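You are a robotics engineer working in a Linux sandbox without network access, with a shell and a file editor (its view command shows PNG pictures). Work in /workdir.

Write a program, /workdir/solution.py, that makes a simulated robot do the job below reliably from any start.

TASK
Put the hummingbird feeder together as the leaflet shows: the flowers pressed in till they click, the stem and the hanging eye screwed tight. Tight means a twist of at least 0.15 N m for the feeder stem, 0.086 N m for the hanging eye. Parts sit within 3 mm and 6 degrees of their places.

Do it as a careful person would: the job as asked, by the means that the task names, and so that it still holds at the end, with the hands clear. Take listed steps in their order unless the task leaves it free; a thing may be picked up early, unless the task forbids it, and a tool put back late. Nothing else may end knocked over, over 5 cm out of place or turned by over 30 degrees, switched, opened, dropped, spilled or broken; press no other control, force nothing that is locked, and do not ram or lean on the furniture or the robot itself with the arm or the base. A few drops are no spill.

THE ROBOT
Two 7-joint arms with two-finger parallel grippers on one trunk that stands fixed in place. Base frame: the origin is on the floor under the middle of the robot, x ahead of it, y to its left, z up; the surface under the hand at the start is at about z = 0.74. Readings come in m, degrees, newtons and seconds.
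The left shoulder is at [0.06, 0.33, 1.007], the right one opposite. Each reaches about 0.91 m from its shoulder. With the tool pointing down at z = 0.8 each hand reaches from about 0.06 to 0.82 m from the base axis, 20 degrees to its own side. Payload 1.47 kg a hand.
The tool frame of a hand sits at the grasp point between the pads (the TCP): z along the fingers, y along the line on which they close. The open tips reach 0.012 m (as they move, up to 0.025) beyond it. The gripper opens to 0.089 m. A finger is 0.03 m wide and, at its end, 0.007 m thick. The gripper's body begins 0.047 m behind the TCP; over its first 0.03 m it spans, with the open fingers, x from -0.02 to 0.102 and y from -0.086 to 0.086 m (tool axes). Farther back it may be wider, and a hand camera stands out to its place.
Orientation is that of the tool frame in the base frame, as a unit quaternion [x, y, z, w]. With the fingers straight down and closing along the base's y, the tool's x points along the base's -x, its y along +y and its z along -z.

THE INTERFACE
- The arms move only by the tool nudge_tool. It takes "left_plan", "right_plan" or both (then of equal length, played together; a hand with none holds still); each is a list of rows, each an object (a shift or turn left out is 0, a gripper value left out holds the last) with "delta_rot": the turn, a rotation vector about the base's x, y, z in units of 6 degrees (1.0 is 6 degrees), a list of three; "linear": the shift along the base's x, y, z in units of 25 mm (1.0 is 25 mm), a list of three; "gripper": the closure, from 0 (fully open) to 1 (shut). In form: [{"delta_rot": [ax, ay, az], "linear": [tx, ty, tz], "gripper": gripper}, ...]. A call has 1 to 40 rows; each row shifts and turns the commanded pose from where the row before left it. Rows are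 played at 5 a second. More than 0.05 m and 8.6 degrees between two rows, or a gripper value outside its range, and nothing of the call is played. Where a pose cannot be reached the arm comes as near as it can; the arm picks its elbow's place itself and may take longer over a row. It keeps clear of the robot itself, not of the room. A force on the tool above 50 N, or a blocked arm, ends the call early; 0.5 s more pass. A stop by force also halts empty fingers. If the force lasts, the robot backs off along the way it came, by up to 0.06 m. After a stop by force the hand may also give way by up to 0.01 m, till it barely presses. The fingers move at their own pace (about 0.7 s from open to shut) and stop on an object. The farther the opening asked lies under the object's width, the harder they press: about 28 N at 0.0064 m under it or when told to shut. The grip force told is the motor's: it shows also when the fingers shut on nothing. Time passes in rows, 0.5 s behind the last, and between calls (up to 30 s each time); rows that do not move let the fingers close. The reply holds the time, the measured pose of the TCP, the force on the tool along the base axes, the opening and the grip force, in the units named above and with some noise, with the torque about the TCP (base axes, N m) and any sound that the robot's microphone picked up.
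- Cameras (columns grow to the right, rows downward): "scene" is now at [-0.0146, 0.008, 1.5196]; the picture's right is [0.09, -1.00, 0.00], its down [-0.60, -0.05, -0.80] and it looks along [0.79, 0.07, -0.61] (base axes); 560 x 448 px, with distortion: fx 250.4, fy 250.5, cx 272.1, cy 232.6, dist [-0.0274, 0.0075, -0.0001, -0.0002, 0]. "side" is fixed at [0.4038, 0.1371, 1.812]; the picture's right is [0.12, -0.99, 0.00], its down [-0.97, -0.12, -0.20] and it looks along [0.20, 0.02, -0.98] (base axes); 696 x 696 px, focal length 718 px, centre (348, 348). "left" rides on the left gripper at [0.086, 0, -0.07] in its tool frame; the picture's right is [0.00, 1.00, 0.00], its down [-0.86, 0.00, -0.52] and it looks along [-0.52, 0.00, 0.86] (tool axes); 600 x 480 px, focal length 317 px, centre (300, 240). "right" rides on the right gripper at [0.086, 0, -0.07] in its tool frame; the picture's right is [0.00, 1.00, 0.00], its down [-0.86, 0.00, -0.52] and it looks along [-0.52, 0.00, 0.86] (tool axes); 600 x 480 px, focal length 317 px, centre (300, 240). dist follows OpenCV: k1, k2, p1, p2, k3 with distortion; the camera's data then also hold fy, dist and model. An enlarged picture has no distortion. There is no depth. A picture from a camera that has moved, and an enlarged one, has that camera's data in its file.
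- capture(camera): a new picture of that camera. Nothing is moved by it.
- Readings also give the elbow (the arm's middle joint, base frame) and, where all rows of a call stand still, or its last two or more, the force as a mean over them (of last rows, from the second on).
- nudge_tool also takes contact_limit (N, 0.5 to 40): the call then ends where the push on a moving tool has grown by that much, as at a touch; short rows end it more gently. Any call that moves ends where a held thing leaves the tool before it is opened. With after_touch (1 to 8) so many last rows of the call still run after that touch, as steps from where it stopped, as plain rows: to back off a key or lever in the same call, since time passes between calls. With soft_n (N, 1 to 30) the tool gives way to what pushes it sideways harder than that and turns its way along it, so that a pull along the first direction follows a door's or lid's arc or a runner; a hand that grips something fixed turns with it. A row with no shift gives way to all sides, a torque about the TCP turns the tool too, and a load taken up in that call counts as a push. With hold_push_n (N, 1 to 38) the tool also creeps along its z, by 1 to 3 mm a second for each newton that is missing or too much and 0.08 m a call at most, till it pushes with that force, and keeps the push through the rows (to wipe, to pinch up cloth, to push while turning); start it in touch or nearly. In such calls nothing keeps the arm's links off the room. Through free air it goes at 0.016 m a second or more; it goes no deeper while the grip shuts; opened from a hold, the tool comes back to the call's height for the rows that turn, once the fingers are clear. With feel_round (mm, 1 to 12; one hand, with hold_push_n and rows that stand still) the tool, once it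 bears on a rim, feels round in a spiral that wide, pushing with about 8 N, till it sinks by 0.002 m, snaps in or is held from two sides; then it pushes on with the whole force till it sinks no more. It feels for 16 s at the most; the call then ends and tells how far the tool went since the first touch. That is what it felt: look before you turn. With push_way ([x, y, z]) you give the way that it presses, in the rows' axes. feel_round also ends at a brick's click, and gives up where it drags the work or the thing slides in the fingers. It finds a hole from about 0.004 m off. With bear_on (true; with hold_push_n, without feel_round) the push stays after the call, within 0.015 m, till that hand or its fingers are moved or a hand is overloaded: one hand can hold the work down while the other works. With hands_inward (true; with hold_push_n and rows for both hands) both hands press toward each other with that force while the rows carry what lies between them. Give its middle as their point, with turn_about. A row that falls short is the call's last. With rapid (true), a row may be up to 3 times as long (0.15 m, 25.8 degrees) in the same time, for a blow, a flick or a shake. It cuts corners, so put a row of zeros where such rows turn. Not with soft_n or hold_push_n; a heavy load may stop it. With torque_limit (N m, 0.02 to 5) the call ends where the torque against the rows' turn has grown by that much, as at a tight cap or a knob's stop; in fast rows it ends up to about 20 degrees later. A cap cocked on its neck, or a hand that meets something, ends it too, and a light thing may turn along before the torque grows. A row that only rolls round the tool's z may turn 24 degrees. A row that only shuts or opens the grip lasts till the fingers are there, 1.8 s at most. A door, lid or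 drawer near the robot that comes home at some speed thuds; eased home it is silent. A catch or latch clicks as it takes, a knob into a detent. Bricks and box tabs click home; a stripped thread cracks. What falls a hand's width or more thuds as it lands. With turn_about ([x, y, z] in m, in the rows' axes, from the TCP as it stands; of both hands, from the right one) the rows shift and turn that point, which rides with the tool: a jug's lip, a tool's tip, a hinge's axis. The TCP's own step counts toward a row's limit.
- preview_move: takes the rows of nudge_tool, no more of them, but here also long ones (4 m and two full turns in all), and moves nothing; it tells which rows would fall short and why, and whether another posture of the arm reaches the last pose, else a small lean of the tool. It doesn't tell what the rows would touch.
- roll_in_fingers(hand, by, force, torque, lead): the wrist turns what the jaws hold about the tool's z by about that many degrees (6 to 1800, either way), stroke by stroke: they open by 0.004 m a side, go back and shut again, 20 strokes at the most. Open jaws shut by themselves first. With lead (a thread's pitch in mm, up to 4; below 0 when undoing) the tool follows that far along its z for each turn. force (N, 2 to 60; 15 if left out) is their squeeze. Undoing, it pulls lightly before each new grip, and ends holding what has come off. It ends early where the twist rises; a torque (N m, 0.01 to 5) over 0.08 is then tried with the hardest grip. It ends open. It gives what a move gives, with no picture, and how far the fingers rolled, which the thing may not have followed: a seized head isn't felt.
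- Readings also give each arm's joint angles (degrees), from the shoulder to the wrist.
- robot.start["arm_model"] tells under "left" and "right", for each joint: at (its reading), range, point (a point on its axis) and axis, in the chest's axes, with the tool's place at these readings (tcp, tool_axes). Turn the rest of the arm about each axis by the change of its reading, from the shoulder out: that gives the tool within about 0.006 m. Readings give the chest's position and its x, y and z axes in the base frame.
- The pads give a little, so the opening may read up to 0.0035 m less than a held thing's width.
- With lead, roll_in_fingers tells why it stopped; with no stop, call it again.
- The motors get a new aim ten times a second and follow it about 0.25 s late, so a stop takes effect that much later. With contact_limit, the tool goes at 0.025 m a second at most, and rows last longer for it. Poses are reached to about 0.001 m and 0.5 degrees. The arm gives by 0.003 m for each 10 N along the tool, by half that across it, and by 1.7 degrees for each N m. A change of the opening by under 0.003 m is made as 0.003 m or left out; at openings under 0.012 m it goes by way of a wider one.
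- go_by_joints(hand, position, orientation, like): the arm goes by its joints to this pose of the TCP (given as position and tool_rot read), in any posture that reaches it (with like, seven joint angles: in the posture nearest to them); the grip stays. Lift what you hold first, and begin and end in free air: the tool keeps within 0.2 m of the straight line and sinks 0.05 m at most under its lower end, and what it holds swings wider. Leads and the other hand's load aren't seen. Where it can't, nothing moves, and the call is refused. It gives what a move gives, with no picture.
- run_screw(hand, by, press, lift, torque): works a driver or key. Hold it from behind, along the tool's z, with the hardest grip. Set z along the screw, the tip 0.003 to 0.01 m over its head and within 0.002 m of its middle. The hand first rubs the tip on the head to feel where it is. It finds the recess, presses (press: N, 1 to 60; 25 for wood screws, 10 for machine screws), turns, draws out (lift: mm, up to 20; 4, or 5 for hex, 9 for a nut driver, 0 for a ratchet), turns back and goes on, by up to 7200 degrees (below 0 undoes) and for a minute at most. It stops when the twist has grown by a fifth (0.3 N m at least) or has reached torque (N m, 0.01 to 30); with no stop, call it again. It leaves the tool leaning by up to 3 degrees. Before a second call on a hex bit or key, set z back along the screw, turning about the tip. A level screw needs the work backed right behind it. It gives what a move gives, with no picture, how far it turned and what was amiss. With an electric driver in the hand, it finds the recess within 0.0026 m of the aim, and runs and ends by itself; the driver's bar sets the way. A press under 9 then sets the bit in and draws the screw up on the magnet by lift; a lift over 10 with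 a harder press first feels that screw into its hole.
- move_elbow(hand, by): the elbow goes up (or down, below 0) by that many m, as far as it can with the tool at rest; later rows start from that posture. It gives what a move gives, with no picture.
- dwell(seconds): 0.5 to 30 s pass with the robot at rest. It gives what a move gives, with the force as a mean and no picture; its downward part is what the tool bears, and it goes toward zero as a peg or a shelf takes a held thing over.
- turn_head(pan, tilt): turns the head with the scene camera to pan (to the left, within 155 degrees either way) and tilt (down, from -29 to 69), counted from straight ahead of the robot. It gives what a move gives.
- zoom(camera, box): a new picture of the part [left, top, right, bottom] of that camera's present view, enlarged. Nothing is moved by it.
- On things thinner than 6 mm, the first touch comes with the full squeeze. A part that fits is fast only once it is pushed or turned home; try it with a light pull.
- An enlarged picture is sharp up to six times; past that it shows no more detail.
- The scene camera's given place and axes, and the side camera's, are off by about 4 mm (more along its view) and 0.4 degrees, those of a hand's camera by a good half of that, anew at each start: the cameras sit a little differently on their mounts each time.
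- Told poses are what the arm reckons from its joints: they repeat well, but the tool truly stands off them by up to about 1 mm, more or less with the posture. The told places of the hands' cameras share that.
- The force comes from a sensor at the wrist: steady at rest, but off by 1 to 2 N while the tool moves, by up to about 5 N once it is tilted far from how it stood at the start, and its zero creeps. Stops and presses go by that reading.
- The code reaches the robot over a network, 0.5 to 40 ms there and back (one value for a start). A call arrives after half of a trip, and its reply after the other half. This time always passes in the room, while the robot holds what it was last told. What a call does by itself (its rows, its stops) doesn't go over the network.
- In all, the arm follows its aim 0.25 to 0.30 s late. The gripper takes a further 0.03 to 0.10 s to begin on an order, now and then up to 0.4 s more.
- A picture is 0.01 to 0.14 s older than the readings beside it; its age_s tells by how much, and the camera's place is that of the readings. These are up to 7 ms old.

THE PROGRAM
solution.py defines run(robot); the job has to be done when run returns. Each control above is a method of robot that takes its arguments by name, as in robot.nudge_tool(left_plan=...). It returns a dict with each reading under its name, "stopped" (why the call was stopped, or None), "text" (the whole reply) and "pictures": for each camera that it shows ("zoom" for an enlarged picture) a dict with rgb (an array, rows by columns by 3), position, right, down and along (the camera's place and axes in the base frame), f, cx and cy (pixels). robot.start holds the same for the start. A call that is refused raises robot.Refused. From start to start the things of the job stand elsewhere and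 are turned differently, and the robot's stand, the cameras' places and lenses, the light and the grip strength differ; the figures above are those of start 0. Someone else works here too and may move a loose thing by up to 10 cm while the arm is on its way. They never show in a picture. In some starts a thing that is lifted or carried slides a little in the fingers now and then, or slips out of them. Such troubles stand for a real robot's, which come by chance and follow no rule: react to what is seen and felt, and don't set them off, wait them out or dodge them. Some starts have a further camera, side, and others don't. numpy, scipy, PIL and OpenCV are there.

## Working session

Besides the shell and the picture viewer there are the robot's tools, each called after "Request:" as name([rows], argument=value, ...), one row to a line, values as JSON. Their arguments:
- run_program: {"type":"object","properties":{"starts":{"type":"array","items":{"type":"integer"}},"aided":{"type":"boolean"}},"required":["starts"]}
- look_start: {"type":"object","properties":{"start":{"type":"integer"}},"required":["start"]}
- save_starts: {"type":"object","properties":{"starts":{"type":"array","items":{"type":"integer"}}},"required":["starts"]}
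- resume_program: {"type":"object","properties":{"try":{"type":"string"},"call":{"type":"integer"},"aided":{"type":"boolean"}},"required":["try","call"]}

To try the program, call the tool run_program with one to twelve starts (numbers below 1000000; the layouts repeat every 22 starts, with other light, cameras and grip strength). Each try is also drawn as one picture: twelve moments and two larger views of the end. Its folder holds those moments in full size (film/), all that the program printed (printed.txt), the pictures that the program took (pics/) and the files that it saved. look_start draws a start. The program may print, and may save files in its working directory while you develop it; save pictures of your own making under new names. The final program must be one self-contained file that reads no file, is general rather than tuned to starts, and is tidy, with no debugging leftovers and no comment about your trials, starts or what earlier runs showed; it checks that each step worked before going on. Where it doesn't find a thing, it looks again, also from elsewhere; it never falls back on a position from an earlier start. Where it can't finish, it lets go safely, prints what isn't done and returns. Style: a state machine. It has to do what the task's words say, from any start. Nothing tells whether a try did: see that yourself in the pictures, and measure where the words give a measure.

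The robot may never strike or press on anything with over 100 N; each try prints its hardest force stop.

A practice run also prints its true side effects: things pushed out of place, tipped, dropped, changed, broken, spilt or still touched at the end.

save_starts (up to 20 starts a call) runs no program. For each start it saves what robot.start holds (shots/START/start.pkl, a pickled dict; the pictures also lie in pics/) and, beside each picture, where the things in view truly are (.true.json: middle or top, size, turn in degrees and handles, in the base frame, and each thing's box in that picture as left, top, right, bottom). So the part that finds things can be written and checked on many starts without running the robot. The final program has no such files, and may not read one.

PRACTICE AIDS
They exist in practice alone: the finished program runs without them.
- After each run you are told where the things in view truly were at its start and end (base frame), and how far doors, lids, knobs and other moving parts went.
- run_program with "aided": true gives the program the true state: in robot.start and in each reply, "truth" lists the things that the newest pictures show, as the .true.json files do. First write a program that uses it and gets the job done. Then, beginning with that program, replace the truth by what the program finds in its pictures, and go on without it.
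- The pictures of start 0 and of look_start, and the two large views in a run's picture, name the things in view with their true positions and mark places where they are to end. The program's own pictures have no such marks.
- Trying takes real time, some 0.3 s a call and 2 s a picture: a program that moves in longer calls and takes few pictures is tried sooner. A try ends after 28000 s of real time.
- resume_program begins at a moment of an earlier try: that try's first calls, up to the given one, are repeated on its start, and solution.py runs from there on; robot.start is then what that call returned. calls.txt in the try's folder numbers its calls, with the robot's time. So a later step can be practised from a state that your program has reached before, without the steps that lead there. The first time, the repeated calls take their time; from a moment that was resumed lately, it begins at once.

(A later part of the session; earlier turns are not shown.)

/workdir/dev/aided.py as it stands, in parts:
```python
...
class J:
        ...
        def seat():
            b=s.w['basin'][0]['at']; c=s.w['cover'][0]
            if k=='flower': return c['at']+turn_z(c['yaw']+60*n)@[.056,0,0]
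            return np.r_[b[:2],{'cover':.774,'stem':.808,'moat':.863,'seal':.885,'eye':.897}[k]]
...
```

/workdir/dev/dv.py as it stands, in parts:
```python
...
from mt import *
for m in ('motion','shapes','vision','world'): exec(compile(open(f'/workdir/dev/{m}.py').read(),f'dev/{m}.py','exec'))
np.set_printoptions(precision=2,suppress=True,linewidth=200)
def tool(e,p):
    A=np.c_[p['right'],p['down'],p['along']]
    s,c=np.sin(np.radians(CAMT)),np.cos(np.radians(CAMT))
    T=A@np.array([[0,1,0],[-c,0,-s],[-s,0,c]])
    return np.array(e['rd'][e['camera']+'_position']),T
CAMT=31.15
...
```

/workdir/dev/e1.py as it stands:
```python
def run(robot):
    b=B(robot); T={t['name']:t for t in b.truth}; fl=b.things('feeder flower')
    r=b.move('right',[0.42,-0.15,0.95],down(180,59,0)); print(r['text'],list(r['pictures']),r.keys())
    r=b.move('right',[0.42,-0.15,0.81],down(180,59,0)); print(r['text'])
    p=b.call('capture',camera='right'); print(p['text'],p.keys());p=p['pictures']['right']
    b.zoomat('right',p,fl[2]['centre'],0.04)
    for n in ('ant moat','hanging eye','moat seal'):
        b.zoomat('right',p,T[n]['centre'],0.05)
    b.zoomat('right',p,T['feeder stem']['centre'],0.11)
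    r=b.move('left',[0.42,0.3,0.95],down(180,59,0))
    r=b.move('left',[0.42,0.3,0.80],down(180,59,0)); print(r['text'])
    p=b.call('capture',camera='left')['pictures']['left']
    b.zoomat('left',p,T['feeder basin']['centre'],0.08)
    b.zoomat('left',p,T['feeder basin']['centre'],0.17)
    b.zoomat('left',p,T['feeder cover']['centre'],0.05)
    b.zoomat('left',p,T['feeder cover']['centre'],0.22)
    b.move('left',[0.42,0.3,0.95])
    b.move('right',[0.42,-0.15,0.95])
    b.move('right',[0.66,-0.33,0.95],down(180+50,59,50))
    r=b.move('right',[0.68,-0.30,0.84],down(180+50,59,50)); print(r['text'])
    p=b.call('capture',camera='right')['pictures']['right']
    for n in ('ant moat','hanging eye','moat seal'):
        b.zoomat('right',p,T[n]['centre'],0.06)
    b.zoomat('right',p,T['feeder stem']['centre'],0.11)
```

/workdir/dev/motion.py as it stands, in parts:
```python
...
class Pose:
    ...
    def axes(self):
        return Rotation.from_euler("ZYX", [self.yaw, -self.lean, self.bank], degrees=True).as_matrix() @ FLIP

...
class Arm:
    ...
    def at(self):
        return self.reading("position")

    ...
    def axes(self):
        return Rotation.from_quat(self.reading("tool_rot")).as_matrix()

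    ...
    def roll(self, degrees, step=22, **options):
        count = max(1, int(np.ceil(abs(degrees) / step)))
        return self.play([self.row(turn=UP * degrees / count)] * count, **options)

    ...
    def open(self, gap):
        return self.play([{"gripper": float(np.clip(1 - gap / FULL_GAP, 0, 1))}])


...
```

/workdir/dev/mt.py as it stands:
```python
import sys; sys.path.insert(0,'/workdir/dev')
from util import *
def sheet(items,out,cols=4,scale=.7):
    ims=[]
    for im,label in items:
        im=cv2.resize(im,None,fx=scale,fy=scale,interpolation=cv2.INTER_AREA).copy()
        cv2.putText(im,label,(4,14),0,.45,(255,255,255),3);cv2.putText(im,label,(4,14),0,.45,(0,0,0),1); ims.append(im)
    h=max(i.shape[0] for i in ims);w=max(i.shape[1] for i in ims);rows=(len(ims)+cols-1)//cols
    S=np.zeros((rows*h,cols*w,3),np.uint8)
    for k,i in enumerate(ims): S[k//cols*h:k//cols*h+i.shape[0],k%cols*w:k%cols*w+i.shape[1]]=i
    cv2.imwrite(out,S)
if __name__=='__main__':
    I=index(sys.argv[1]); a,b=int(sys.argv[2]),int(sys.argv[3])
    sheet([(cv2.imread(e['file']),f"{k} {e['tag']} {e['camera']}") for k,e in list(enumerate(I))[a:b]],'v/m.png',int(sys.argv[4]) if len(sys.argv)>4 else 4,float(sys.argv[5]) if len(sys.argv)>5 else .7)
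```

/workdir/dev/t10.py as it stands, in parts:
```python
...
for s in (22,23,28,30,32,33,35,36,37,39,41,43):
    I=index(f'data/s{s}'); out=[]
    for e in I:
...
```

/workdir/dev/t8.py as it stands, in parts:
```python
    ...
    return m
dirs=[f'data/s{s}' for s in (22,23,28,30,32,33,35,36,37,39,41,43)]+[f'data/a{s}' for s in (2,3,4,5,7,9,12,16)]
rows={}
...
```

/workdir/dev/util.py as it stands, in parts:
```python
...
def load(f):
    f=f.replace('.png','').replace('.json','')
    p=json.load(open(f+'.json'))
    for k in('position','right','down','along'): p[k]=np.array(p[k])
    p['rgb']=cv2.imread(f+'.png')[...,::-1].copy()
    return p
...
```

```bash
cd /workdir; cat > dev/base0.py <<'E'
"""Assembles the hummingbird feeder: cover, six flowers, stem, ant moat, seal and hanging eye.

The head camera finds the parts, a hand camera measures each one against a model of its shape, and touch, sound and
twist tell when it is home. Lengths are in metres and angles in degrees, unless a name or docstring says mm.
"""
from dataclasses import dataclass, field, replace
from enum import Enum, auto
from functools import cached_property, lru_cache

import cv2
import numpy as np
from scipy.ndimage import gaussian_filter1d
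from scipy.spatial.transform import Rotation

MM = 0.001
UP = np.array([0.0, 0.0, 1.0])
TABLE = 0.74


class Setback(Exception):
    """A step did not work; the machine looks again and retries."""


def turn_z(degrees):
    c, s = np.cos(np.radians(degrees)), np.sin(np.radians(degrees))
    return np.array([[c, -s, 0], [s, c, 0], [0, 0, 1]])


def turn_y(degrees):
    c, s = np.cos(np.radians(degrees)), np.sin(np.radians(degrees))
    return np.array([[c, 0, s], [0, 1, 0], [-s, 0, c]])


def toward(degrees):
    return turn_z(degrees)[:, 0]


def bearing(vector):
    return float(np.degrees(np.arctan2(vector[1], vector[0])))


def wrap(degrees):
    return (degrees + 180) % 360 - 180


def apart(a, b):
    return float(np.hypot(a[0] - b[0], a[1] - b[1]))


def unit(vectors):
    return vectors / np.maximum(np.linalg.norm(vectors, axis=-1, keepdims=True), 1e-12)


def circle(radius, count):
    return np.array([radius * toward(360 * k / count) for k in range(count)])
E
cat > dev/shapes.py <<'E'


# ---------------------------------------------------------------- The parts

def lathe(profile, sides=36, petals=0.0):
    """Loops of a turned body from its (radius, height) outline in mm, listed from the bottom outward and up."""
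    angle = np.arange(sides) * 2 * np.pi / sides
    radius, height = np.array(profile, float).T[:, :, None]
    radius = radius * (1 - np.reshape(petals, (-1, 1)) * (1 - np.abs(np.cos(2.5 * angle))))
    return np.stack([radius * np.cos(angle), radius * np.sin(angle), height + 0 * angle], axis=2)


def hoop(radius, wire, sides=36):
    angle = np.arange(21) * np.pi / 10
    return lathe(np.c_[radius + wire * np.cos(angle), wire * np.sin(angle)], sides)


def slab(sections):
    """Loops of a bar from its cross-sections (height, half length in x, y from, y to) in mm."""
    loops = [[(half, low, z), (half, high, z), (-half, high, z), (-half, low, z)] for z, half, low, high in sections]
    loops = np.array(loops, float)
    ends = np.repeat(loops.mean(axis=1, keepdims=True), 4, axis=1)
    return np.concatenate([ends[:1], loops, ends[-1:]])


class Shape:
    """A surface of quads, with sample points along all edges that can show in a picture.

    spins are the turns about its axis under which its outline differs.
    """

    def __init__(self, tint, *bodies, spacing=1.5, spins=(0,)):
        self.tint, self.bodies, self.spins = tint, bodies, spins
        quads, normals, samples = [], [], []
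        for loops in bodies:
            beside = np.roll(loops, -1, axis=1)
            normal = unit(np.cross(beside[1:] - loops[:-1], loops[1:] - beside[:-1]))
            quads.append(np.stack([loops[:-1], beside[:-1], beside[1:], loops[1:]], axis=2).reshape(-1, 4, 3))
            normals.append(normal.reshape(-1, 3))
            for edges in ((loops[1:-1], beside[1:-1], normal[:-1], normal[1:]),
                          (loops[:-1], loops[1:], normal, np.roll(normal, 1, axis=1))):
                start, end, one, other = (array.reshape(-1, 3) for array in edges)
                count = np.ceil(np.linalg.norm(end - start, axis=1) / spacing).astype(int)
                edge = np.repeat(np.arange(len(count)), count)
                share = (np.arange(len(edge)) - (np.cumsum(count) - count)[edge] + 0.5) / count[edge]
                samples.append(np.c_[(start[edge] + (end - start)[edge] * share[:, None]) * MM,
                                     unit(end - start)[edge], one[edge], other[edge]])
        self.quads, self.normals = np.vstack(quads) * MM, np.vstack(normals)
        self.points, self.tangents, self.one, self.other = np.split(np.vstack(samples), 4, axis=1)
        self.sharp = np.sum(self.one * self.other, axis=1) < 0.8
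        self.corners = np.unique(self.quads.reshape(-1, 3).round(5), axis=0)
        self.middle = (self.corners.min(axis=0) + self.corners.max(axis=0)) / 2


@dataclass(eq=False)
class Part:
    """A shape somewhere in the room; at is the middle of its foot."""
    shape: Shape
    at: np.ndarray
    axes: np.ndarray = field(default_factory=lambda: np.eye(3))

    def place(self, points):
        return self.at + np.asarray(points) @ self.axes.T

    def moved(self, by):
        return replace(self, at=self.at + by)

    def spun(self, degrees):
        return replace(self, axes=self.axes @ turn_z(degrees))

    def seen_from(self, frame):
        return Part(self.shape, (self.at - frame.at) @ frame.axes, frame.axes.T @ self.axes)

    def carried_by(self, frame):
        return Part(self.shape, frame.place(self.at), frame.axes @ self.axes)

    @property
    def corners(self):
        return self.place(self.shape.corners)

    @property
    def middle(self):
        return self.place(self.shape.middle)

    @property
    def yaw(self):
        return bearing(self.axes[:, 0])

    @property
    def tilt(self):
        return float(np.degrees(np.arccos(np.clip(self.axes[2, 2], -1, 1))))


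HOLES = circle(56 * MM, 6)
COVER_TOP = 12 * MM
BOWL = Shape("red", lathe([(0, 0), (85, 0), (85, 42), (80, 42), (50, 3.6), (0, 3.6)]), spacing=10)
CONE = Shape("red", lathe([(0, 3.6), (12, 3.6), (8.5, 41), (0, 41)]))
POST = Shape("gold", lathe([(4.05, 64), (4.05, 74.4), (3.05, 77.1), (0, 77.1)], 24), spacing=0.7)
HOLE = Shape("red", lathe([(5.6, 12), (4.6, 12), (4.6, 8)], 18))
ROD = Shape("gold", lathe([(2.72, 91), (2.72, 101), (2, 102), (0, 102)], 24), spacing=0.7)


@dataclass(eq=False)
class Kind:
    """How a part is handled.

    span is its width, grip the height above its foot where it is held, floor the lowest the fingertips may go, and
    lean the most the hand may lean when fitting it. Its foot meets the feeder at the height entry above the table,
    slides in to rest, and is home at seat. twist (N m) is what a screwed part is tightened to.
    """
    name: str
    shape: Shape
    span: float
    grip: float
    floor: float
    lean: float
    entry: float
    rest: float
    seat: float
    twist: float = 0.0


COVER = Kind("cover", Shape("red", lathe([(0, 0), (89, 0), (89, 10.4), (83, 12), (15.3, 12), (15.3, 29.8),
                                          (4.35, 29.8), (4.35, 12), (0, 12)], 60),
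                            hoop(105.6, 2.25, 60) + [0, 0, 9.7], *(HOLE.bodies[0] + at / MM for at in HOLES), spacing=4),
             span=0.031, grip=0.022, floor=0.015, lean=36, entry=0.069, rest=0.034, seat=0.034)
FLOWER = Kind("flower", Shape("gold", lathe([(0, 0), (3, 0), (4.6, 4), (4.6, 12), (13.8, 12.5), (16.3, 19.7),
                                             (14.6, 21.9), (2, 18.3), (2, 18.29), (0, 18.29)], 60,
                                            [0, 0, 0, 0, 0.09, 0.18, 0.17, 0, 0, 0]), spins=range(0, 72, 12)),
              span=0.031, grip=0.0185, floor=0.0145, lean=36, entry=0.046, rest=0.038, seat=0.034)
STEM = Kind("stem", Shape("gold", lathe([(0, 0), (12.7, 0), (12.7, 16.8), (6.8, 20.7), (6.8, 53), (12, 56.5),
                                         (12, 58.7), (2.72, 58.7), (2.72, 101), (2, 102), (0, 102)])),
            span=0.024, grip=0.0575, floor=0.044, lean=0, entry=0.077, rest=0.068, seat=0.064, twist=0.23)
MOAT = Kind("ant moat", Shape("red", lathe([(0, 0), (24, 0), (28.1, 25.5), (25, 25.5), (21.5, 2.5), (8, 2.5),
                                            (8, 22.5), (3.5, 22.5), (3.5, 2), (0, 2)]), spacing=3),
            span=0.056, grip=0.023, floor=0.013, lean=0, entry=0.166, rest=0.123, seat=0.123)
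SEAL = Kind("seal", Shape("dark", lathe([(3.65, 0), (10, 0), (10, 7), (4.4, 7), (3.65, 6.3), (3.65, 0)])),
            span=0.020, grip=0.0055, floor=0.0018, lean=0, entry=0.166, rest=0.146, seat=0.146)
EYE = Kind("hanging eye", Shape("gold", lathe([(0, 0), (11.1, 0), (11.1, 12.8), (4, 18), (0, 18)]),
                                hoop(14.05, 2.8) @ turn_y(90) @ turn_z(90) + [0, 0, 30], spins=range(0, 180, 15)),
           span=0.034, grip=0.030, floor=0.021, lean=0, entry=0.166, rest=0.157, seat=0.154, twist=0.135)
STEPS = [COVER] + [FLOWER] * 6 + [STEM, MOAT, SEAL, EYE]
E
cat > dev/vision.py <<'E'


# ---------------------------------------------------------------- Seeing

TAPS = np.arange(-24, 25)
UPRIGHT = (5, 5, 0, 0, 0, 5)
ANY_POSE = (4, 4, 4, 8, 8, 8)
SOUND_FIT = 0.42


class Picture:
    def __init__(self, data, offset=0.0):
        self.rgb = data["rgb"]
        self.eye = np.array(data["position"]) + offset
        self.axes = np.array([data["right"], data["down"], data["along"]]).T
        self.focal, self.centre = data["f"], np.array([data["cx"], data["cy"]]) - 0.5
        self.size = np.array(self.rgb.shape[1::-1])
        red, green, blue = cv2.split(cv2.GaussianBlur(self.rgb.astype(np.float32), (0, 0), 0.7))
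        self.redness, self.yellowness = (red - green) / (red + green + 20), (green - blue) / (green + blue + 30)
        self.light = red + green + blue
        self.tints = {"red": 1.5 * self.redness, "gold": 2.5 * self.yellowness, "dark": -np.sqrt(self.light + 30) / 9}

    def project(self, points):
        local = (points - self.eye) @ self.axes
        return self.centre + self.focal * local[..., :2] / np.maximum(local[..., 2:], 0.01)

    def on_level(self, pixels, height):
        flat = (np.asarray(pixels, float) - self.centre) / self.focal
        ray = flat @ self.axes[:, :2].T + self.axes[:, 2]
        return self.eye + ray * (height - self.eye[2]) / ray[..., 2:]

    def scale(self, point):
        return self.focal / ((point - self.eye) @ self.axes[:, 2])

    def box(self, points, margin):
        """The zoom box that holds the points with a margin around them."""
        pixels = self.project(np.vstack([points + margin * way for way in (*np.eye(3), *-np.eye(3))]))
        low, high = np.clip([pixels.min(axis=0), pixels.max(axis=0)], 0, self.size)
        half = np.clip(np.max((high - low) / self.size) / 2, 1 / 12, 1 / 2) * self.size
        middle = np.clip((low + high) / 2, half, self.size - half)
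        return [round(float(value)) for value in (*middle - half, *middle + half)]

    def sample(self, tint, pixels):
        return cv2.remap(self.tints[tint], pixels.astype(np.float32), None, cv2.INTER_LINEAR,
                         borderMode=cv2.BORDER_REPLICATE)

    def contrast(self, tint, centres, inner, outer):
        """How much stronger the tint is on a level circle of radius inner than on one of radius outer."""
        near, far = (self.sample(tint, self.project(centres[:, None] + circle(radius, 10))).mean(axis=1)
                     for radius in (inner, outer))
        return near - far

    def facing(self, part):
        quads = part.place(part.shape.quads) - self.eye
        normals = part.shape.normals @ part.axes.T
        front = np.sum(normals * quads[:, 0], axis=1) < 0
        return quads[front], normals[front]

    def silhouette(self, parts):
        mask = np.zeros(self.light.shape, np.uint8)
        for part in parts:
            for quad in np.round(self.project(self.facing(part)[0] + self.eye) * 8).astype(np.int32):
                cv2.fillConvexPoly(mask, quad, 1, shift=3)
        return mask

    def hidden(self, points, parts):
        rays = (points - self.eye).astype(np.float32)
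        slack = 1 - 1.2 * MM / np.linalg.norm(rays, axis=1, keepdims=True)
        hidden = np.zeros(len(points), bool)
        for part in parts:
            quads, normals = self.facing(part)
            walls = np.cross(quads, np.roll(quads, -1, axis=1)).astype(np.float32)
            inside = np.all([rays @ walls[:, k].T <= 0 for k in range(4)], axis=0)
            nearer = np.sum(normals * quads.mean(axis=1), axis=1) > slack * (rays @ normals.T)
            hidden |= np.any(inside & nearer, axis=1)
        return hidden

    def edges(self, part, others=()):
        """The part's visible edge points, their outward directions in the picture, and which are outlines."""
        shape, view = part.shape, (self.eye - part.at) @ part.axes - part.shape.points
        one, other = np.sum(shape.one * view, axis=1) > 0, np.sum(shape.other * view, axis=1) > 0
        chosen = np.flatnonzero((one != other) | (one & other & shape.sharp))
        points = part.place(shape.points[chosen])
        pixels = self.project(points)
        along = unit(self.project(points + MM * shape.tangents[chosen] @ part.axes.T) - pixels)
        across = along[:, ::-1] * [1, -1]
        outward = self.project(points + MM * (shape.one + shape.other)[chosen] @ part.axes.T) - pixels
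        across *= np.where(np.sum(across * outward, axis=1) < 0, -1, 1)[:, None]
        keep = np.all((pixels > 4) & (pixels < self.size - 5), axis=1)
        keep[keep] = ~self.hidden(points[keep], [part, *others])
        return points[keep], across[keep], (one != other)[chosen][keep]

    def evidence(self, tint, pixels, across, outline, step):
        """Edge strength at taps along each edge point's outward direction."""
        taps = pixels[:, None] + TAPS[:, None] * step * across[:, None]
        own, shade = (3 * gaussian_filter1d(self.sample(name, taps), 1.2, order=1) for name in (tint, "dark"))
        return np.where(outline[:, None], np.maximum(-own, 0) + 0.3 * np.abs(shade), np.abs(shade))


def best_shift(strength, across):
    """The taps at which the edge points lie after the one shift in the picture that most of them vote for."""
    shifts = np.stack(np.meshgrid(TAPS[2:-2], TAPS[2:-2]), axis=-1).reshape(-1, 2)
    shifts = shifts[np.hypot(*shifts.T) < TAPS[-2]]
    taps = np.round(shifts @ across.T).astype(int) - TAPS[0]
    votes = (strength / (strength + 0.2))[np.arange(len(across)), taps].mean(axis=1)
    return across @ shifts[np.argmax(votes * (1 - 0.15 * np.sum(shifts ** 2, axis=1) / TAPS[-1] ** 2))]


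def align(pictures, part, slack, others=(), search=8 * MM):
    """Fits the part's edges to the pictures. slack: doubt in x, y, z (mm) and about x, y, z (degrees).

    Returns the fitted part and the share of its outline that was found in place.
    """
    slack = np.maximum(np.array(slack, float), 1e-4)
    total, support = np.zeros(6), 0.0
    for sweep, span in enumerate((search, search / 3, 0, 0)):
        pivot, tables = part.middle, []
        for picture in pictures:
            points, across, outline = picture.edges(part, others)
            if outline.sum() < 8:
                continue
            pixels = picture.project(points)
            step = max(span * picture.scale(pivot) / TAPS[-1], 0.5, picture.focal / 2000)
            moves = [MM * axis + 0 * points for axis in np.eye(3)]
            moves += [np.radians(1) * np.cross(axis, points - pivot) for axis in np.eye(3)]
            slopes = np.array([np.sum((picture.project(points + move / 10) - pixels) * across, axis=1)
                               for move in moves]).T * 10 / step
            strength = picture.evidence(part.shape.tint, pixels, across, outline, step)
            guess = best_shift(strength, across) if sweep == 0 else np.zeros(len(points))
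            tables.append((strength, slopes, guess, outline))
        if not tables:
            return part, 0.0
        strength, slopes, guess, outline = (np.concatenate(column) for column in zip(*tables))
        for width in (4, 4, 3, 3, 2, 2, 2, 2):
            pull = strength ** 2 * np.exp(-0.5 * ((TAPS - guess[:, None]) / width) ** 2) + 1e-12
            found = pull @ TAPS / pull.sum(axis=1)
            weight = pull.max(axis=1) / (pull.max(axis=1) + 0.1 ** 2)
            weighted = slopes.T * weight * min(1, 60 / len(weight)) / 2
            change = np.linalg.solve(weighted @ slopes + np.diag(slack ** -2), weighted @ found - total / slack ** 2)
            guess = slopes @ change
        total += change
        turn = Rotation.from_rotvec(change[3:], degrees=True).as_matrix()
        part = replace(part, at=pivot + change[:3] * MM + turn @ (part.at - pivot), axes=turn @ part.axes)
        support = float(np.mean((weight > 0.3)[outline] & (np.abs(found - guess) < 1)[outline]))
    return part, support


def align_best(pictures, guesses, slack, others=(), search=8 * MM):
    return max((align(pictures, guess, slack, others, search) for guess in guesses), key=lambda fit: fit[1])


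def spins_of(part):
    return [part.spun(spin) for spin in part.shape.spins]
E
cat > dev/world.py <<'E'


# ---------------------------------------------------------------- The table

CELL = 1.5 * MM
CORNER = np.array([0.38, -0.44, TABLE])
GRID = CORNER + CELL * np.stack([*np.mgrid[:520, :780], np.zeros((520, 780))], axis=2)
BLOCK_HEIGHT = 18 * MM


def cells(points):
    index = np.round((points[..., :2] - CORNER[:2]) / CELL).astype(int)
    return tuple(np.clip(index, 0, np.array(GRID.shape[:2]) - 1).T)


def disc(radius):
    return cv2.getStructuringElement(cv2.MORPH_ELLIPSE, (2 * round(radius / CELL) + 1,) * 2)


def grown(mask, by):
    return (cv2.dilate if by > 0 else cv2.erode)(mask.astype(np.uint8), disc(abs(by))) > 0


def blobs(mask):
    """The mask's connected patches as arrays of (column, row), the largest first."""
    _, labels = cv2.connectedComponents(mask.astype(np.uint8))
    sizes = np.bincount(labels.ravel())
    order = [k for k in np.argsort(-sizes)[:40] if k and sizes[k] > 30]
    return [np.argwhere(labels == k)[:, ::-1].astype(np.int32) for k in order]


def largest_hull(mask):
    hull = np.zeros(mask.shape, np.uint8)
    for blob in blobs(grown(grown(mask, -6 * MM), 6 * MM))[:1]:
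        cv2.fillConvexPoly(hull, cv2.convexHull(blob), 1)
    return hull


class Overhead(Picture):
    """Pictures from one point, joined into one that looks straight down, with a pixel for each cell of the table.

    unexplained holds, for each tint, the pixels that no part accounts for yet.
    """

    def __init__(self, pictures):
        eye, rgb = pictures[0].eye, np.zeros(GRID.shape, np.uint8)
        for picture in pictures:
            pixels = picture.project(GRID).astype(np.float32)
            inside = np.all((pixels >= 1) & (pixels <= picture.size - 2), axis=2)
            rgb[inside] = cv2.remap(picture.rgb, pixels, None, cv2.INTER_LINEAR)[inside]
        row, column = (eye - CORNER)[:2] / CELL + 0.5
        super().__init__({"rgb": rgb, "position": eye, "right": (0, 1, 0), "down": (1, 0, 0), "along": -UP,
                          "f": (eye[2] - TABLE) / CELL, "cx": column, "cy": row})
        red, yellow = self.redness, self.yellowness
        self.green = (red < -0.05) & (yellow > 0.01) & (yellow < 0.16) & (self.light > 170)
        light = self.light / np.median(self.light[self.green]) if self.green.any() else self.light / 400
        warm = (red > -0.035) & (red < 0.25) & (yellow > 0.085)
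        self.white = (np.abs(red) < 0.05) & (np.abs(yellow) < 0.05) & (light > 1.3)
        self.wood = grown(grown(warm & (yellow < 0.23) & (light > 0.9), -6 * MM), 6 * MM)
        self.unexplained = {"red": (red > 0.25) & (yellow < 0.2),
                            "gold": warm & ((yellow > 0.23) | ~grown(largest_hull(self.wood), 12 * MM)),
                            "dark": (light < 0.62) & (light > 0) & (np.abs(red) < 0.18) & (yellow < 0.1)}

    def explain(self, parts, doubt=4.5 * MM):
        for tint, mask in self.unexplained.items():
            mask &= ~grown(self.silhouette([part for part in parts if part.shape.tint == tint]), doubt)

    def ground(self):
        """The heights of the table, the flowers' block and the leaflet, and the part of the table that is in use."""
        wood, table = largest_hull(self.wood), largest_hull(self.green)
        block = wood & cv2.remap(wood, self.project(GRID + UP * BLOCK_HEIGHT).astype(np.float32), None,
                                 cv2.INTER_NEAREST)
        leaflet = largest_hull(self.white & (table > 0))
        slope = np.minimum(0.04 + 4 * CELL * np.cumsum(leaflet, axis=0), 0.3)
        heights = TABLE + BLOCK_HEIGHT * block + leaflet * slope
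        return heights.astype(np.float32), (table > leaflet) & (GRID[..., 0] < 1.05)

    def match(self, part, reach):
        """Slides the part's silhouette over its tint nearby. Gives how alike they are, and the part moved there."""
        inside = self.silhouette([part])
        left, top, width, height = cv2.boundingRect(inside)
        if width * height < 30:
            return 0.0, part
        inside, reach = np.pad(inside[top:top + height, left:left + width], 5), round(reach / CELL)
        rim = grown(inside, 6 * MM) & ~grown(inside, 1.5 * MM)
        window = np.pad(self.unexplained[part.shape.tint], reach + 5)[top:, left:]
        window = window[:height + 2 * reach + 10, :width + 2 * reach + 10].astype(np.float32)
        pattern = (inside / inside.sum() - rim / rim.sum()).astype(np.float32)
        _, likeness, _, shift = cv2.minMaxLoc(cv2.matchTemplate(window, pattern, cv2.TM_CCORR))
        return likeness, part.moved(self.on_level(self.project(part.middle) + shift - reach, part.middle[2]) - part.middle)

    def find(self, shape, height, region):
        """The part of this shape that stands upright with its foot at this height within the region, or None."""
        model, matches = Part(shape, UP * height), []
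        for blob in blobs(self.unexplained[shape.tint]):
            guess = model.moved(self.on_level(blob.mean(axis=0), model.middle[2]) - model.middle)
            reach = CELL * (np.ptp(blob, axis=0).max() / 2 + 6)
            matches += [self.match(part, reach) for part in (spins_of(guess) if shape is EYE.shape else [guess])]
        likeness, part = max((entry for entry in matches if region[cells(entry[1].at)]), key=lambda entry: entry[0],
                             default=(0, None))
        if likeness < 0.55:
            return None
        self.explain([part])
        part.likeness = likeness
        return part


class Relief:
    """The height of whatever stands on each cell of the table."""

    def __init__(self, ground, parts):
        quads = np.vstack([np.zeros((0, 4, 3))] + [part.place(part.shape.quads) for part in parts])
        tops, layer = quads[:, :, 2].max(axis=1), np.zeros_like(ground)
        corners = np.round((quads[:, :, 1::-1] - CORNER[1::-1]) / CELL * 8).astype(np.int32)
        for k in np.argsort(tops):
            cv2.fillConvexPoly(layer, corners[k], float(tops[k]), shift=3)
        self.heights, self.widened = np.maximum(ground, layer), {}

    def around(self, margin):
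        if margin not in self.widened:
            self.widened[margin] = cv2.dilate(self.heights, disc(margin))
        return self.widened[margin]

    def clearance(self, points, margin):
        return float(np.min(points[:, 2] - self.around(margin)[cells(points)]))
E
sed -i "s/('motion','shapes','vision','world')/('base0','shapes','vision','world')/" dev/dv.py
cat > dev/t9.py <<'E'
from dv import *
import time
dirs=[f'data/s{s}' for s in (22,23,28,30,32,33,35,36,37,39,41,43)]+[f'data/a{s}' for s in (2,3,4,5,7,9,12,16)]
items=[]
for d in dirs:
    I=index(d); T=I[0]['truth']; t0=time.time()
    V=Overhead([Picture(load(e['file'])) for e in I[1:3]])
    ground,table=V.ground()
    out=[];F=[]
    for k,sh in [('cover',COVER.shape),('moat',MOAT.shape),('basin',CONE)]+[('flower',FLOWER.shape)]*6+[('stem',STEM.shape),('eye',EYE.shape),('seal',SEAL.shape)]:
        p=V.find(sh,TABLE+.006*(k=='flower'),table if k!='flower' else np.abs(ground-TABLE-BLOCK_HEIGHT)<.001)
        if p is None: print('MISSING',k); continue
        F.append(p)
        t=min((t for t in T if t['name'].endswith(k)),key=lambda t:apart(t['centre'],p.at))
        out.append((k,p.likeness,(p.at[:2]-t['centre'][:2])*1e3,(p.yaw-t['yaw']+90)%180-90))
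    b=[o[2] for o in out if o[0]=='basin'][0]
    print(d,len(F),'%.1fs'%(time.time()-t0),b,' '.join(f"{k[:2]}{l:.2f}/{np.linalg.norm(e-b):.0f}"+(f'({y:.0f})' if k=='eye' else '') for k,l,e,y in out))
    im=V.rgb[...,::-1].copy()
    for m,c in((table,(255,255,255)),(ground>TABLE+.001,(255,0,0)),(V.silhouette(F),(255,255,0))):
        cv2.drawContours(im,cv2.findContours(m.astype(np.uint8),cv2.RETR_LIST,cv2.CHAIN_APPROX_NONE)[0],-1,c,1)
    for k,c in(('red',(255,0,255)),('gold',(0,128,255)),('dark',(255,0,0))): im[V.unexplained[k]&table]=c
    items.append((im[::-1,::-1].copy(),d))
sheet(items[:6],'v/m.png',3,.8)
E
python dev/t9.py
```

```text
data/s22 12 1.2s [-9.82 -4.62] co0.87/4 mo0.84/6 ba0.77/0 fl0.89/4 fl0.87/4 fl0.87/2 fl0.85/3 fl0.84/3 fl0.79/4 st0.92/4 ey0.82/3(-12) se0.85/4
data/s23 12 1.3s [1.61 1.35] co0.92/2 mo0.89/1 ba0.85/0 fl0.89/0 fl0.88/0 fl0.88/1 fl0.87/1 fl0.84/1 fl0.84/2 st0.94/0 ey0.92/3(-4) se0.89/1
data/s28 12 1.0s [ -8.84 -11.09] co0.89/1 mo0.87/3 ba0.83/0 fl0.93/4 fl0.92/5 fl0.91/3 fl0.90/4 fl0.81/2 fl0.79/4 st0.96/2 ey0.89/4(-4) se0.89/3
data/s30 12 0.9s [ 5.87 -8.62] co0.91/2 mo0.88/3 ba0.81/0 fl0.91/2 fl0.90/1 fl0.90/2 fl0.89/1 fl0.84/2 fl0.78/1 st0.84/1 ey0.82/6(-3) se0.93/2
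data/s32 12 1.1s [ 5.9  -0.91] co0.91/0 mo0.87/2 ba0.81/0 fl0.94/3 fl0.93/2 fl0.93/2 fl0.92/2 fl0.92/2 fl0.79/3 st0.93/2 ey0.89/5(6) se0.88/3
data/s33 12 0.9s [ 9.57 -3.59] co0.90/5 mo0.88/4 ba0.83/0 fl0.91/4 fl0.91/4 fl0.89/2 fl0.88/2 fl0.87/4 fl0.76/3 st0.89/5 ey0.84/8(-3) se0.90/4
data/s35 12 1.3s [ 6.72 -8.21] co0.93/2 mo0.90/3 ba0.83/0 fl0.95/6 fl0.94/4 fl0.94/3 fl0.93/5 fl0.89/6 fl0.88/3 st0.97/2 ey0.96/3(3) se0.92/5
data/s36 12 1.1s [-4.49 -0.73] co0.90/3 mo0.88/2 ba0.83/0 fl0.94/2 fl0.93/1 fl0.93/2 fl0.91/2 fl0.83/1 fl0.83/4 st0.95/3 ey0.94/2(-1) se0.92/4
data/s37 12 1.1s [ 9.73 -1.65] co0.92/2 mo0.88/2 ba0.80/0 fl0.94/1 fl0.93/1 fl0.92/0 fl0.92/1 fl0.90/1 fl0.83/1 st0.95/3 ey0.91/2(7) se0.92/1
data/s39 12 1.2s [ 4.69 -1.76] co0.92/2 mo0.89/2 ba0.82/0 fl0.94/1 fl0.94/1 fl0.94/1 fl0.92/1 fl0.92/1 fl0.80/1 st0.93/1 ey0.92/4(-6) se0.88/1
data/s41 12 1.1s [ 5.32 -5.24] co0.91/1 mo0.87/3 ba0.81/0 fl0.87/3 fl0.86/3 fl0.86/3 fl0.86/2 fl0.84/3 fl0.79/7 st0.92/3 ey0.83/2(0) se0.90/2
data/s43 12 1.1s [3.93 6.15] co0.92/1 mo0.87/2 ba0.81/0 fl0.82/4 fl0.81/3 fl0.81/3 fl0.80/2 fl0.80/3 fl0.77/4 st0.95/1 ey0.87/2(-1) se0.87/2
data/a2 12 1.0s [-10.2   -0.15] co0.90/1 mo0.87/2 ba0.80/0 fl0.93/3 fl0.93/3 fl0.93/3 fl0.92/2 fl0.91/3 fl0.79/2 st0.98/1 ey0.96/3(0) se0.92/3
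data/a3 12 1.1s [6.29 5.85] co0.91/3 mo0.86/3 ba0.83/0 fl0.87/3 fl0.86/4 fl0.85/3 fl0.84/3 fl0.79/5 fl0.77/5 st0.98/1 ey0.86/1(9) se0.93/4
data/a4 12 1.0s [-1.    2.34] co0.90/1 mo0.86/3 ba0.80/0 fl0.90/1 fl0.90/1 fl0.89/2 fl0.87/2 fl0.87/1 fl0.73/3 st0.93/2 ey0.86/3(2) se0.89/2
data/a5 12 1.1s [-1.89 -3.6 ] co0.91/4 mo0.88/2 ba0.82/0 fl0.94/2 fl0.94/3 fl0.93/3 fl0.92/3 fl0.83/4 fl0.81/3 st0.91/1 ey0.89/2(1) se0.92/3
data/a7 12 1.1s [0.33 0.29] co0.92/1 mo0.88/1 ba0.85/0 fl0.93/2 fl0.93/0 fl0.93/1 fl0.92/1 fl0.87/1 fl0.78/1 st0.93/1 ey0.91/2(2) se0.93/1
data/a9 12 1.2s [-8.47 -7.15] co0.91/1 mo0.88/3 ba0.81/0 fl0.95/1 fl0.95/1 fl0.94/1 fl0.94/2 fl0.87/1 fl0.83/1 st0.97/2 ey0.93/2(2) se0.88/2
data/a12 12 1.5s [-0.23 -3.23] co0.92/2 mo0.90/4 ba0.84/0 fl0.88/3 fl0.87/5 fl0.87/4 fl0.86/3 fl0.82/5 fl0.78/6 st0.93/2 ey0.93/2(-4) se0.89/4
data/a16 12 1.2s [-10.71  -2.05] co0.91/2 mo0.82/2 ba0.84/0 fl0.93/2 fl0.91/3 fl0.90/3 fl0.90/2 fl0.83/1 fl0.83/1 st0.92/2 ey0.86/1(-4) se0.94/1
```

View /workdir/v/m.png

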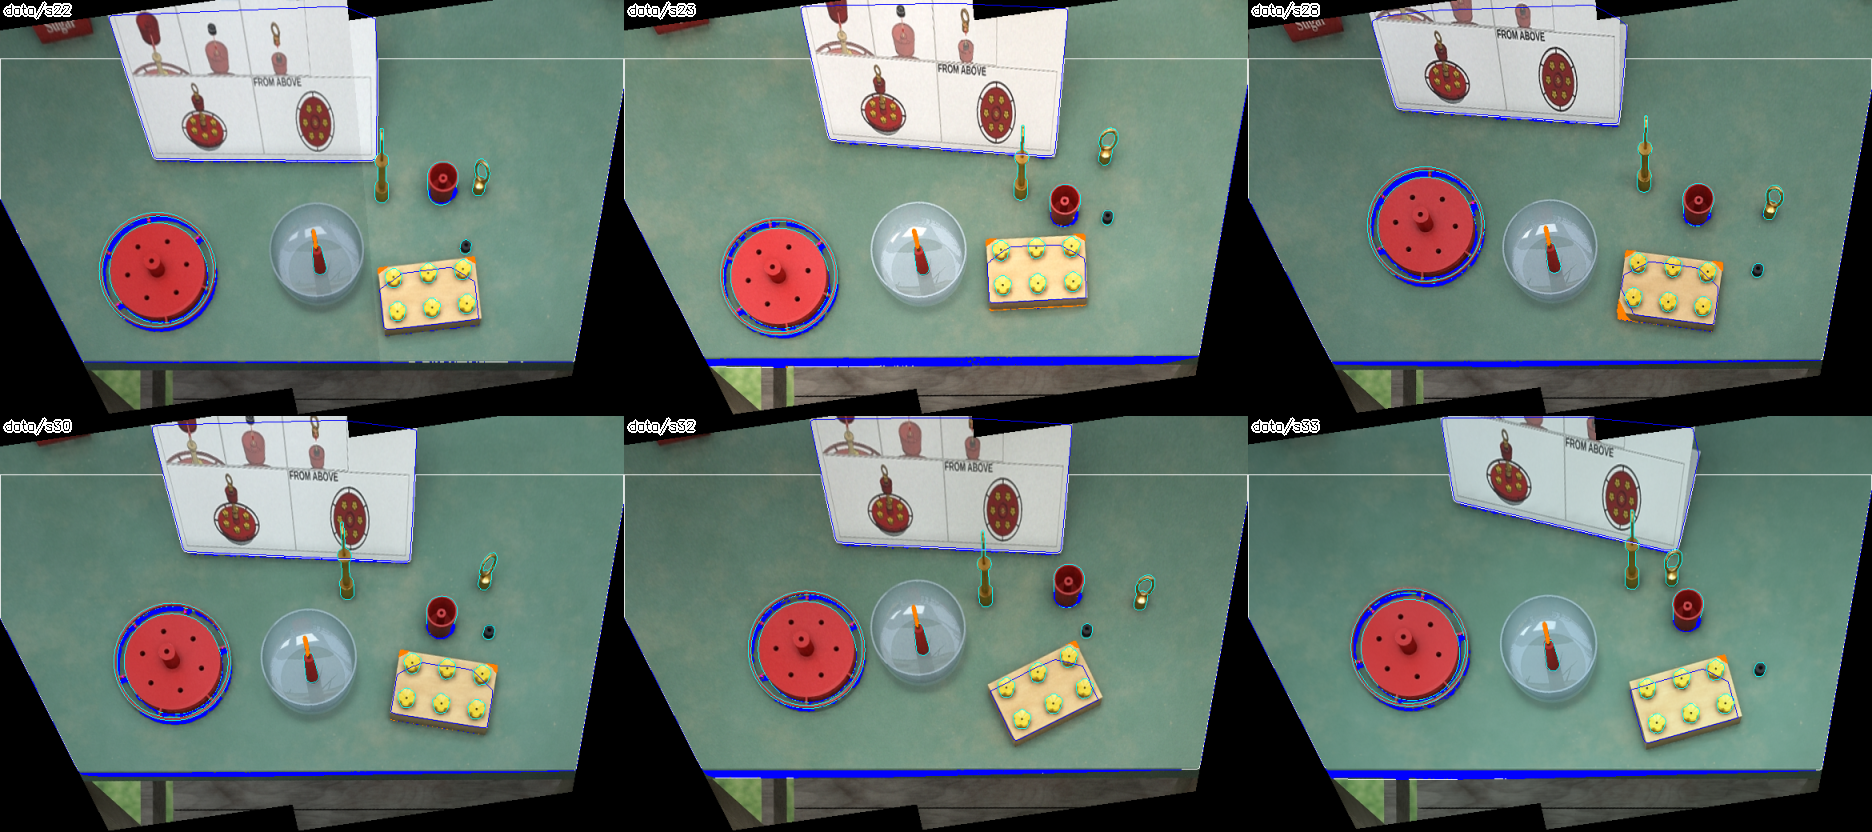

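```bash
cd /workdir; python - <<'E'
s=open('dev/world.py').read()
s=s.replace('''def largest_hull(mask):
    hull = np.zeros(mask.shape, np.uint8)
    for blob in blobs(grown(grown(mask, -6 * MM), 6 * MM))[:1]:
        cv2.fillConvexPoly(hull, cv2.convexHull(blob), 1)
    return hull
''','''def largest_hull(mask, thread):
    """The convex hull of the mask's largest broad patch, without offshoots as thin as thread."""
    hull = np.zeros(mask.shape, np.uint8)
    for blob in blobs(grown(grown(mask, -thread / 2), thread / 2))[:1]:
        if len(blob) > (0.04 / CELL) ** 2:
            cv2.fillConvexPoly(hull, cv2.convexHull(blob), 1)
    return hull
''')
s=s.replace("self.wood = grown(grown(warm & (yellow < 0.23) & (light > 0.9), -6 * MM), 6 * MM)","self.wood = largest_hull(warm & (red > 0) & (yellow < 0.23) & (light > 0.7), 3 * MM)")
s=s.replace("~grown(largest_hull(self.wood), 12 * MM)","~grown(self.wood, 9 * MM)")
s=s.replace('''        wood, table = largest_hull(self.wood), largest_hull(self.green)
        block = wood & cv2.remap(wood, self.project(GRID + UP * BLOCK_HEIGHT).astype(np.float32), None,
                                 cv2.INTER_NEAREST)
        leaflet = largest_hull(self.white & (table > 0))
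''','''        top = self.project(GRID + UP * BLOCK_HEIGHT).astype(np.float32)
        block = self.wood & cv2.remap(self.wood, top, None, cv2.INTER_NEAREST)
        table = largest_hull(self.green, 24 * MM)
        leaflet = largest_hull(self.white & (table > 0), 12 * MM)
''')
open('dev/world.py','w').write(s)
E
sed -i 's/items\[:6\]/items[6:12]/' dev/t9.py; python dev/t9.py | cut -c1-200 | head -8
```

```text
data/s22 12 1.0s [-9.82 -4.62] co0.87/4 mo0.84/6 ba0.77/0 fl0.89/4 fl0.88/4 fl0.87/2 fl0.87/4 fl0.87/2 fl0.85/3 st0.92/4 ey0.82/3(-12) se0.85/4
data/s23 12 1.0s [1.61 1.35] co0.92/2 mo0.89/1 ba0.85/0 fl0.89/0 fl0.89/1 fl0.88/1 fl0.87/1 fl0.87/0 fl0.87/1 st0.94/0 ey0.92/3(-4) se0.89/1
data/s28 12 0.9s [ -8.84 -11.09] co0.89/1 mo0.87/3 ba0.83/0 fl0.92/5 fl0.92/3 fl0.91/4 fl0.91/5 fl0.91/3 fl0.90/4 st0.96/2 ey0.89/4(-4) se0.89/3
data/s30 12 0.9s [ 5.87 -8.62] co0.91/2 mo0.88/3 ba0.81/0 fl0.92/2 fl0.91/2 fl0.90/1 fl0.90/2 fl0.89/2 fl0.89/1 st0.84/1 ey0.82/6(-3) se0.93/2
data/s32 12 1.1s [ 5.9  -0.91] co0.91/0 mo0.87/2 ba0.81/0 fl0.94/3 fl0.93/2 fl0.93/3 fl0.93/2 fl0.92/2 fl0.92/2 st0.93/2 ey0.89/5(6) se0.88/3
data/s33 12 0.9s [ 9.57 -3.59] co0.90/5 mo0.88/4 ba0.83/0 fl0.93/3 fl0.91/4 fl0.91/4 fl0.89/2 fl0.88/2 fl0.87/4 st0.89/5 ey0.84/8(-3) se0.90/4
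data/s35 12 1.2s [ 6.72 -8.21] co0.93/2 mo0.90/3 ba0.83/0 fl0.95/6 fl0.95/4 fl0.94/4 fl0.94/3 fl0.93/3 fl0.93/5 st0.97/2 ey0.96/3(3) se0.92/5
data/s36 12 1.0s [-4.49 -0.73] co0.90/3 mo0.88/2 ba0.83/0 fl0.94/2 fl0.93/1 fl0.93/2 fl0.93/2 fl0.92/1 fl0.91/2 st0.95/3 ey0.94/2(-1) se0.92/4
```

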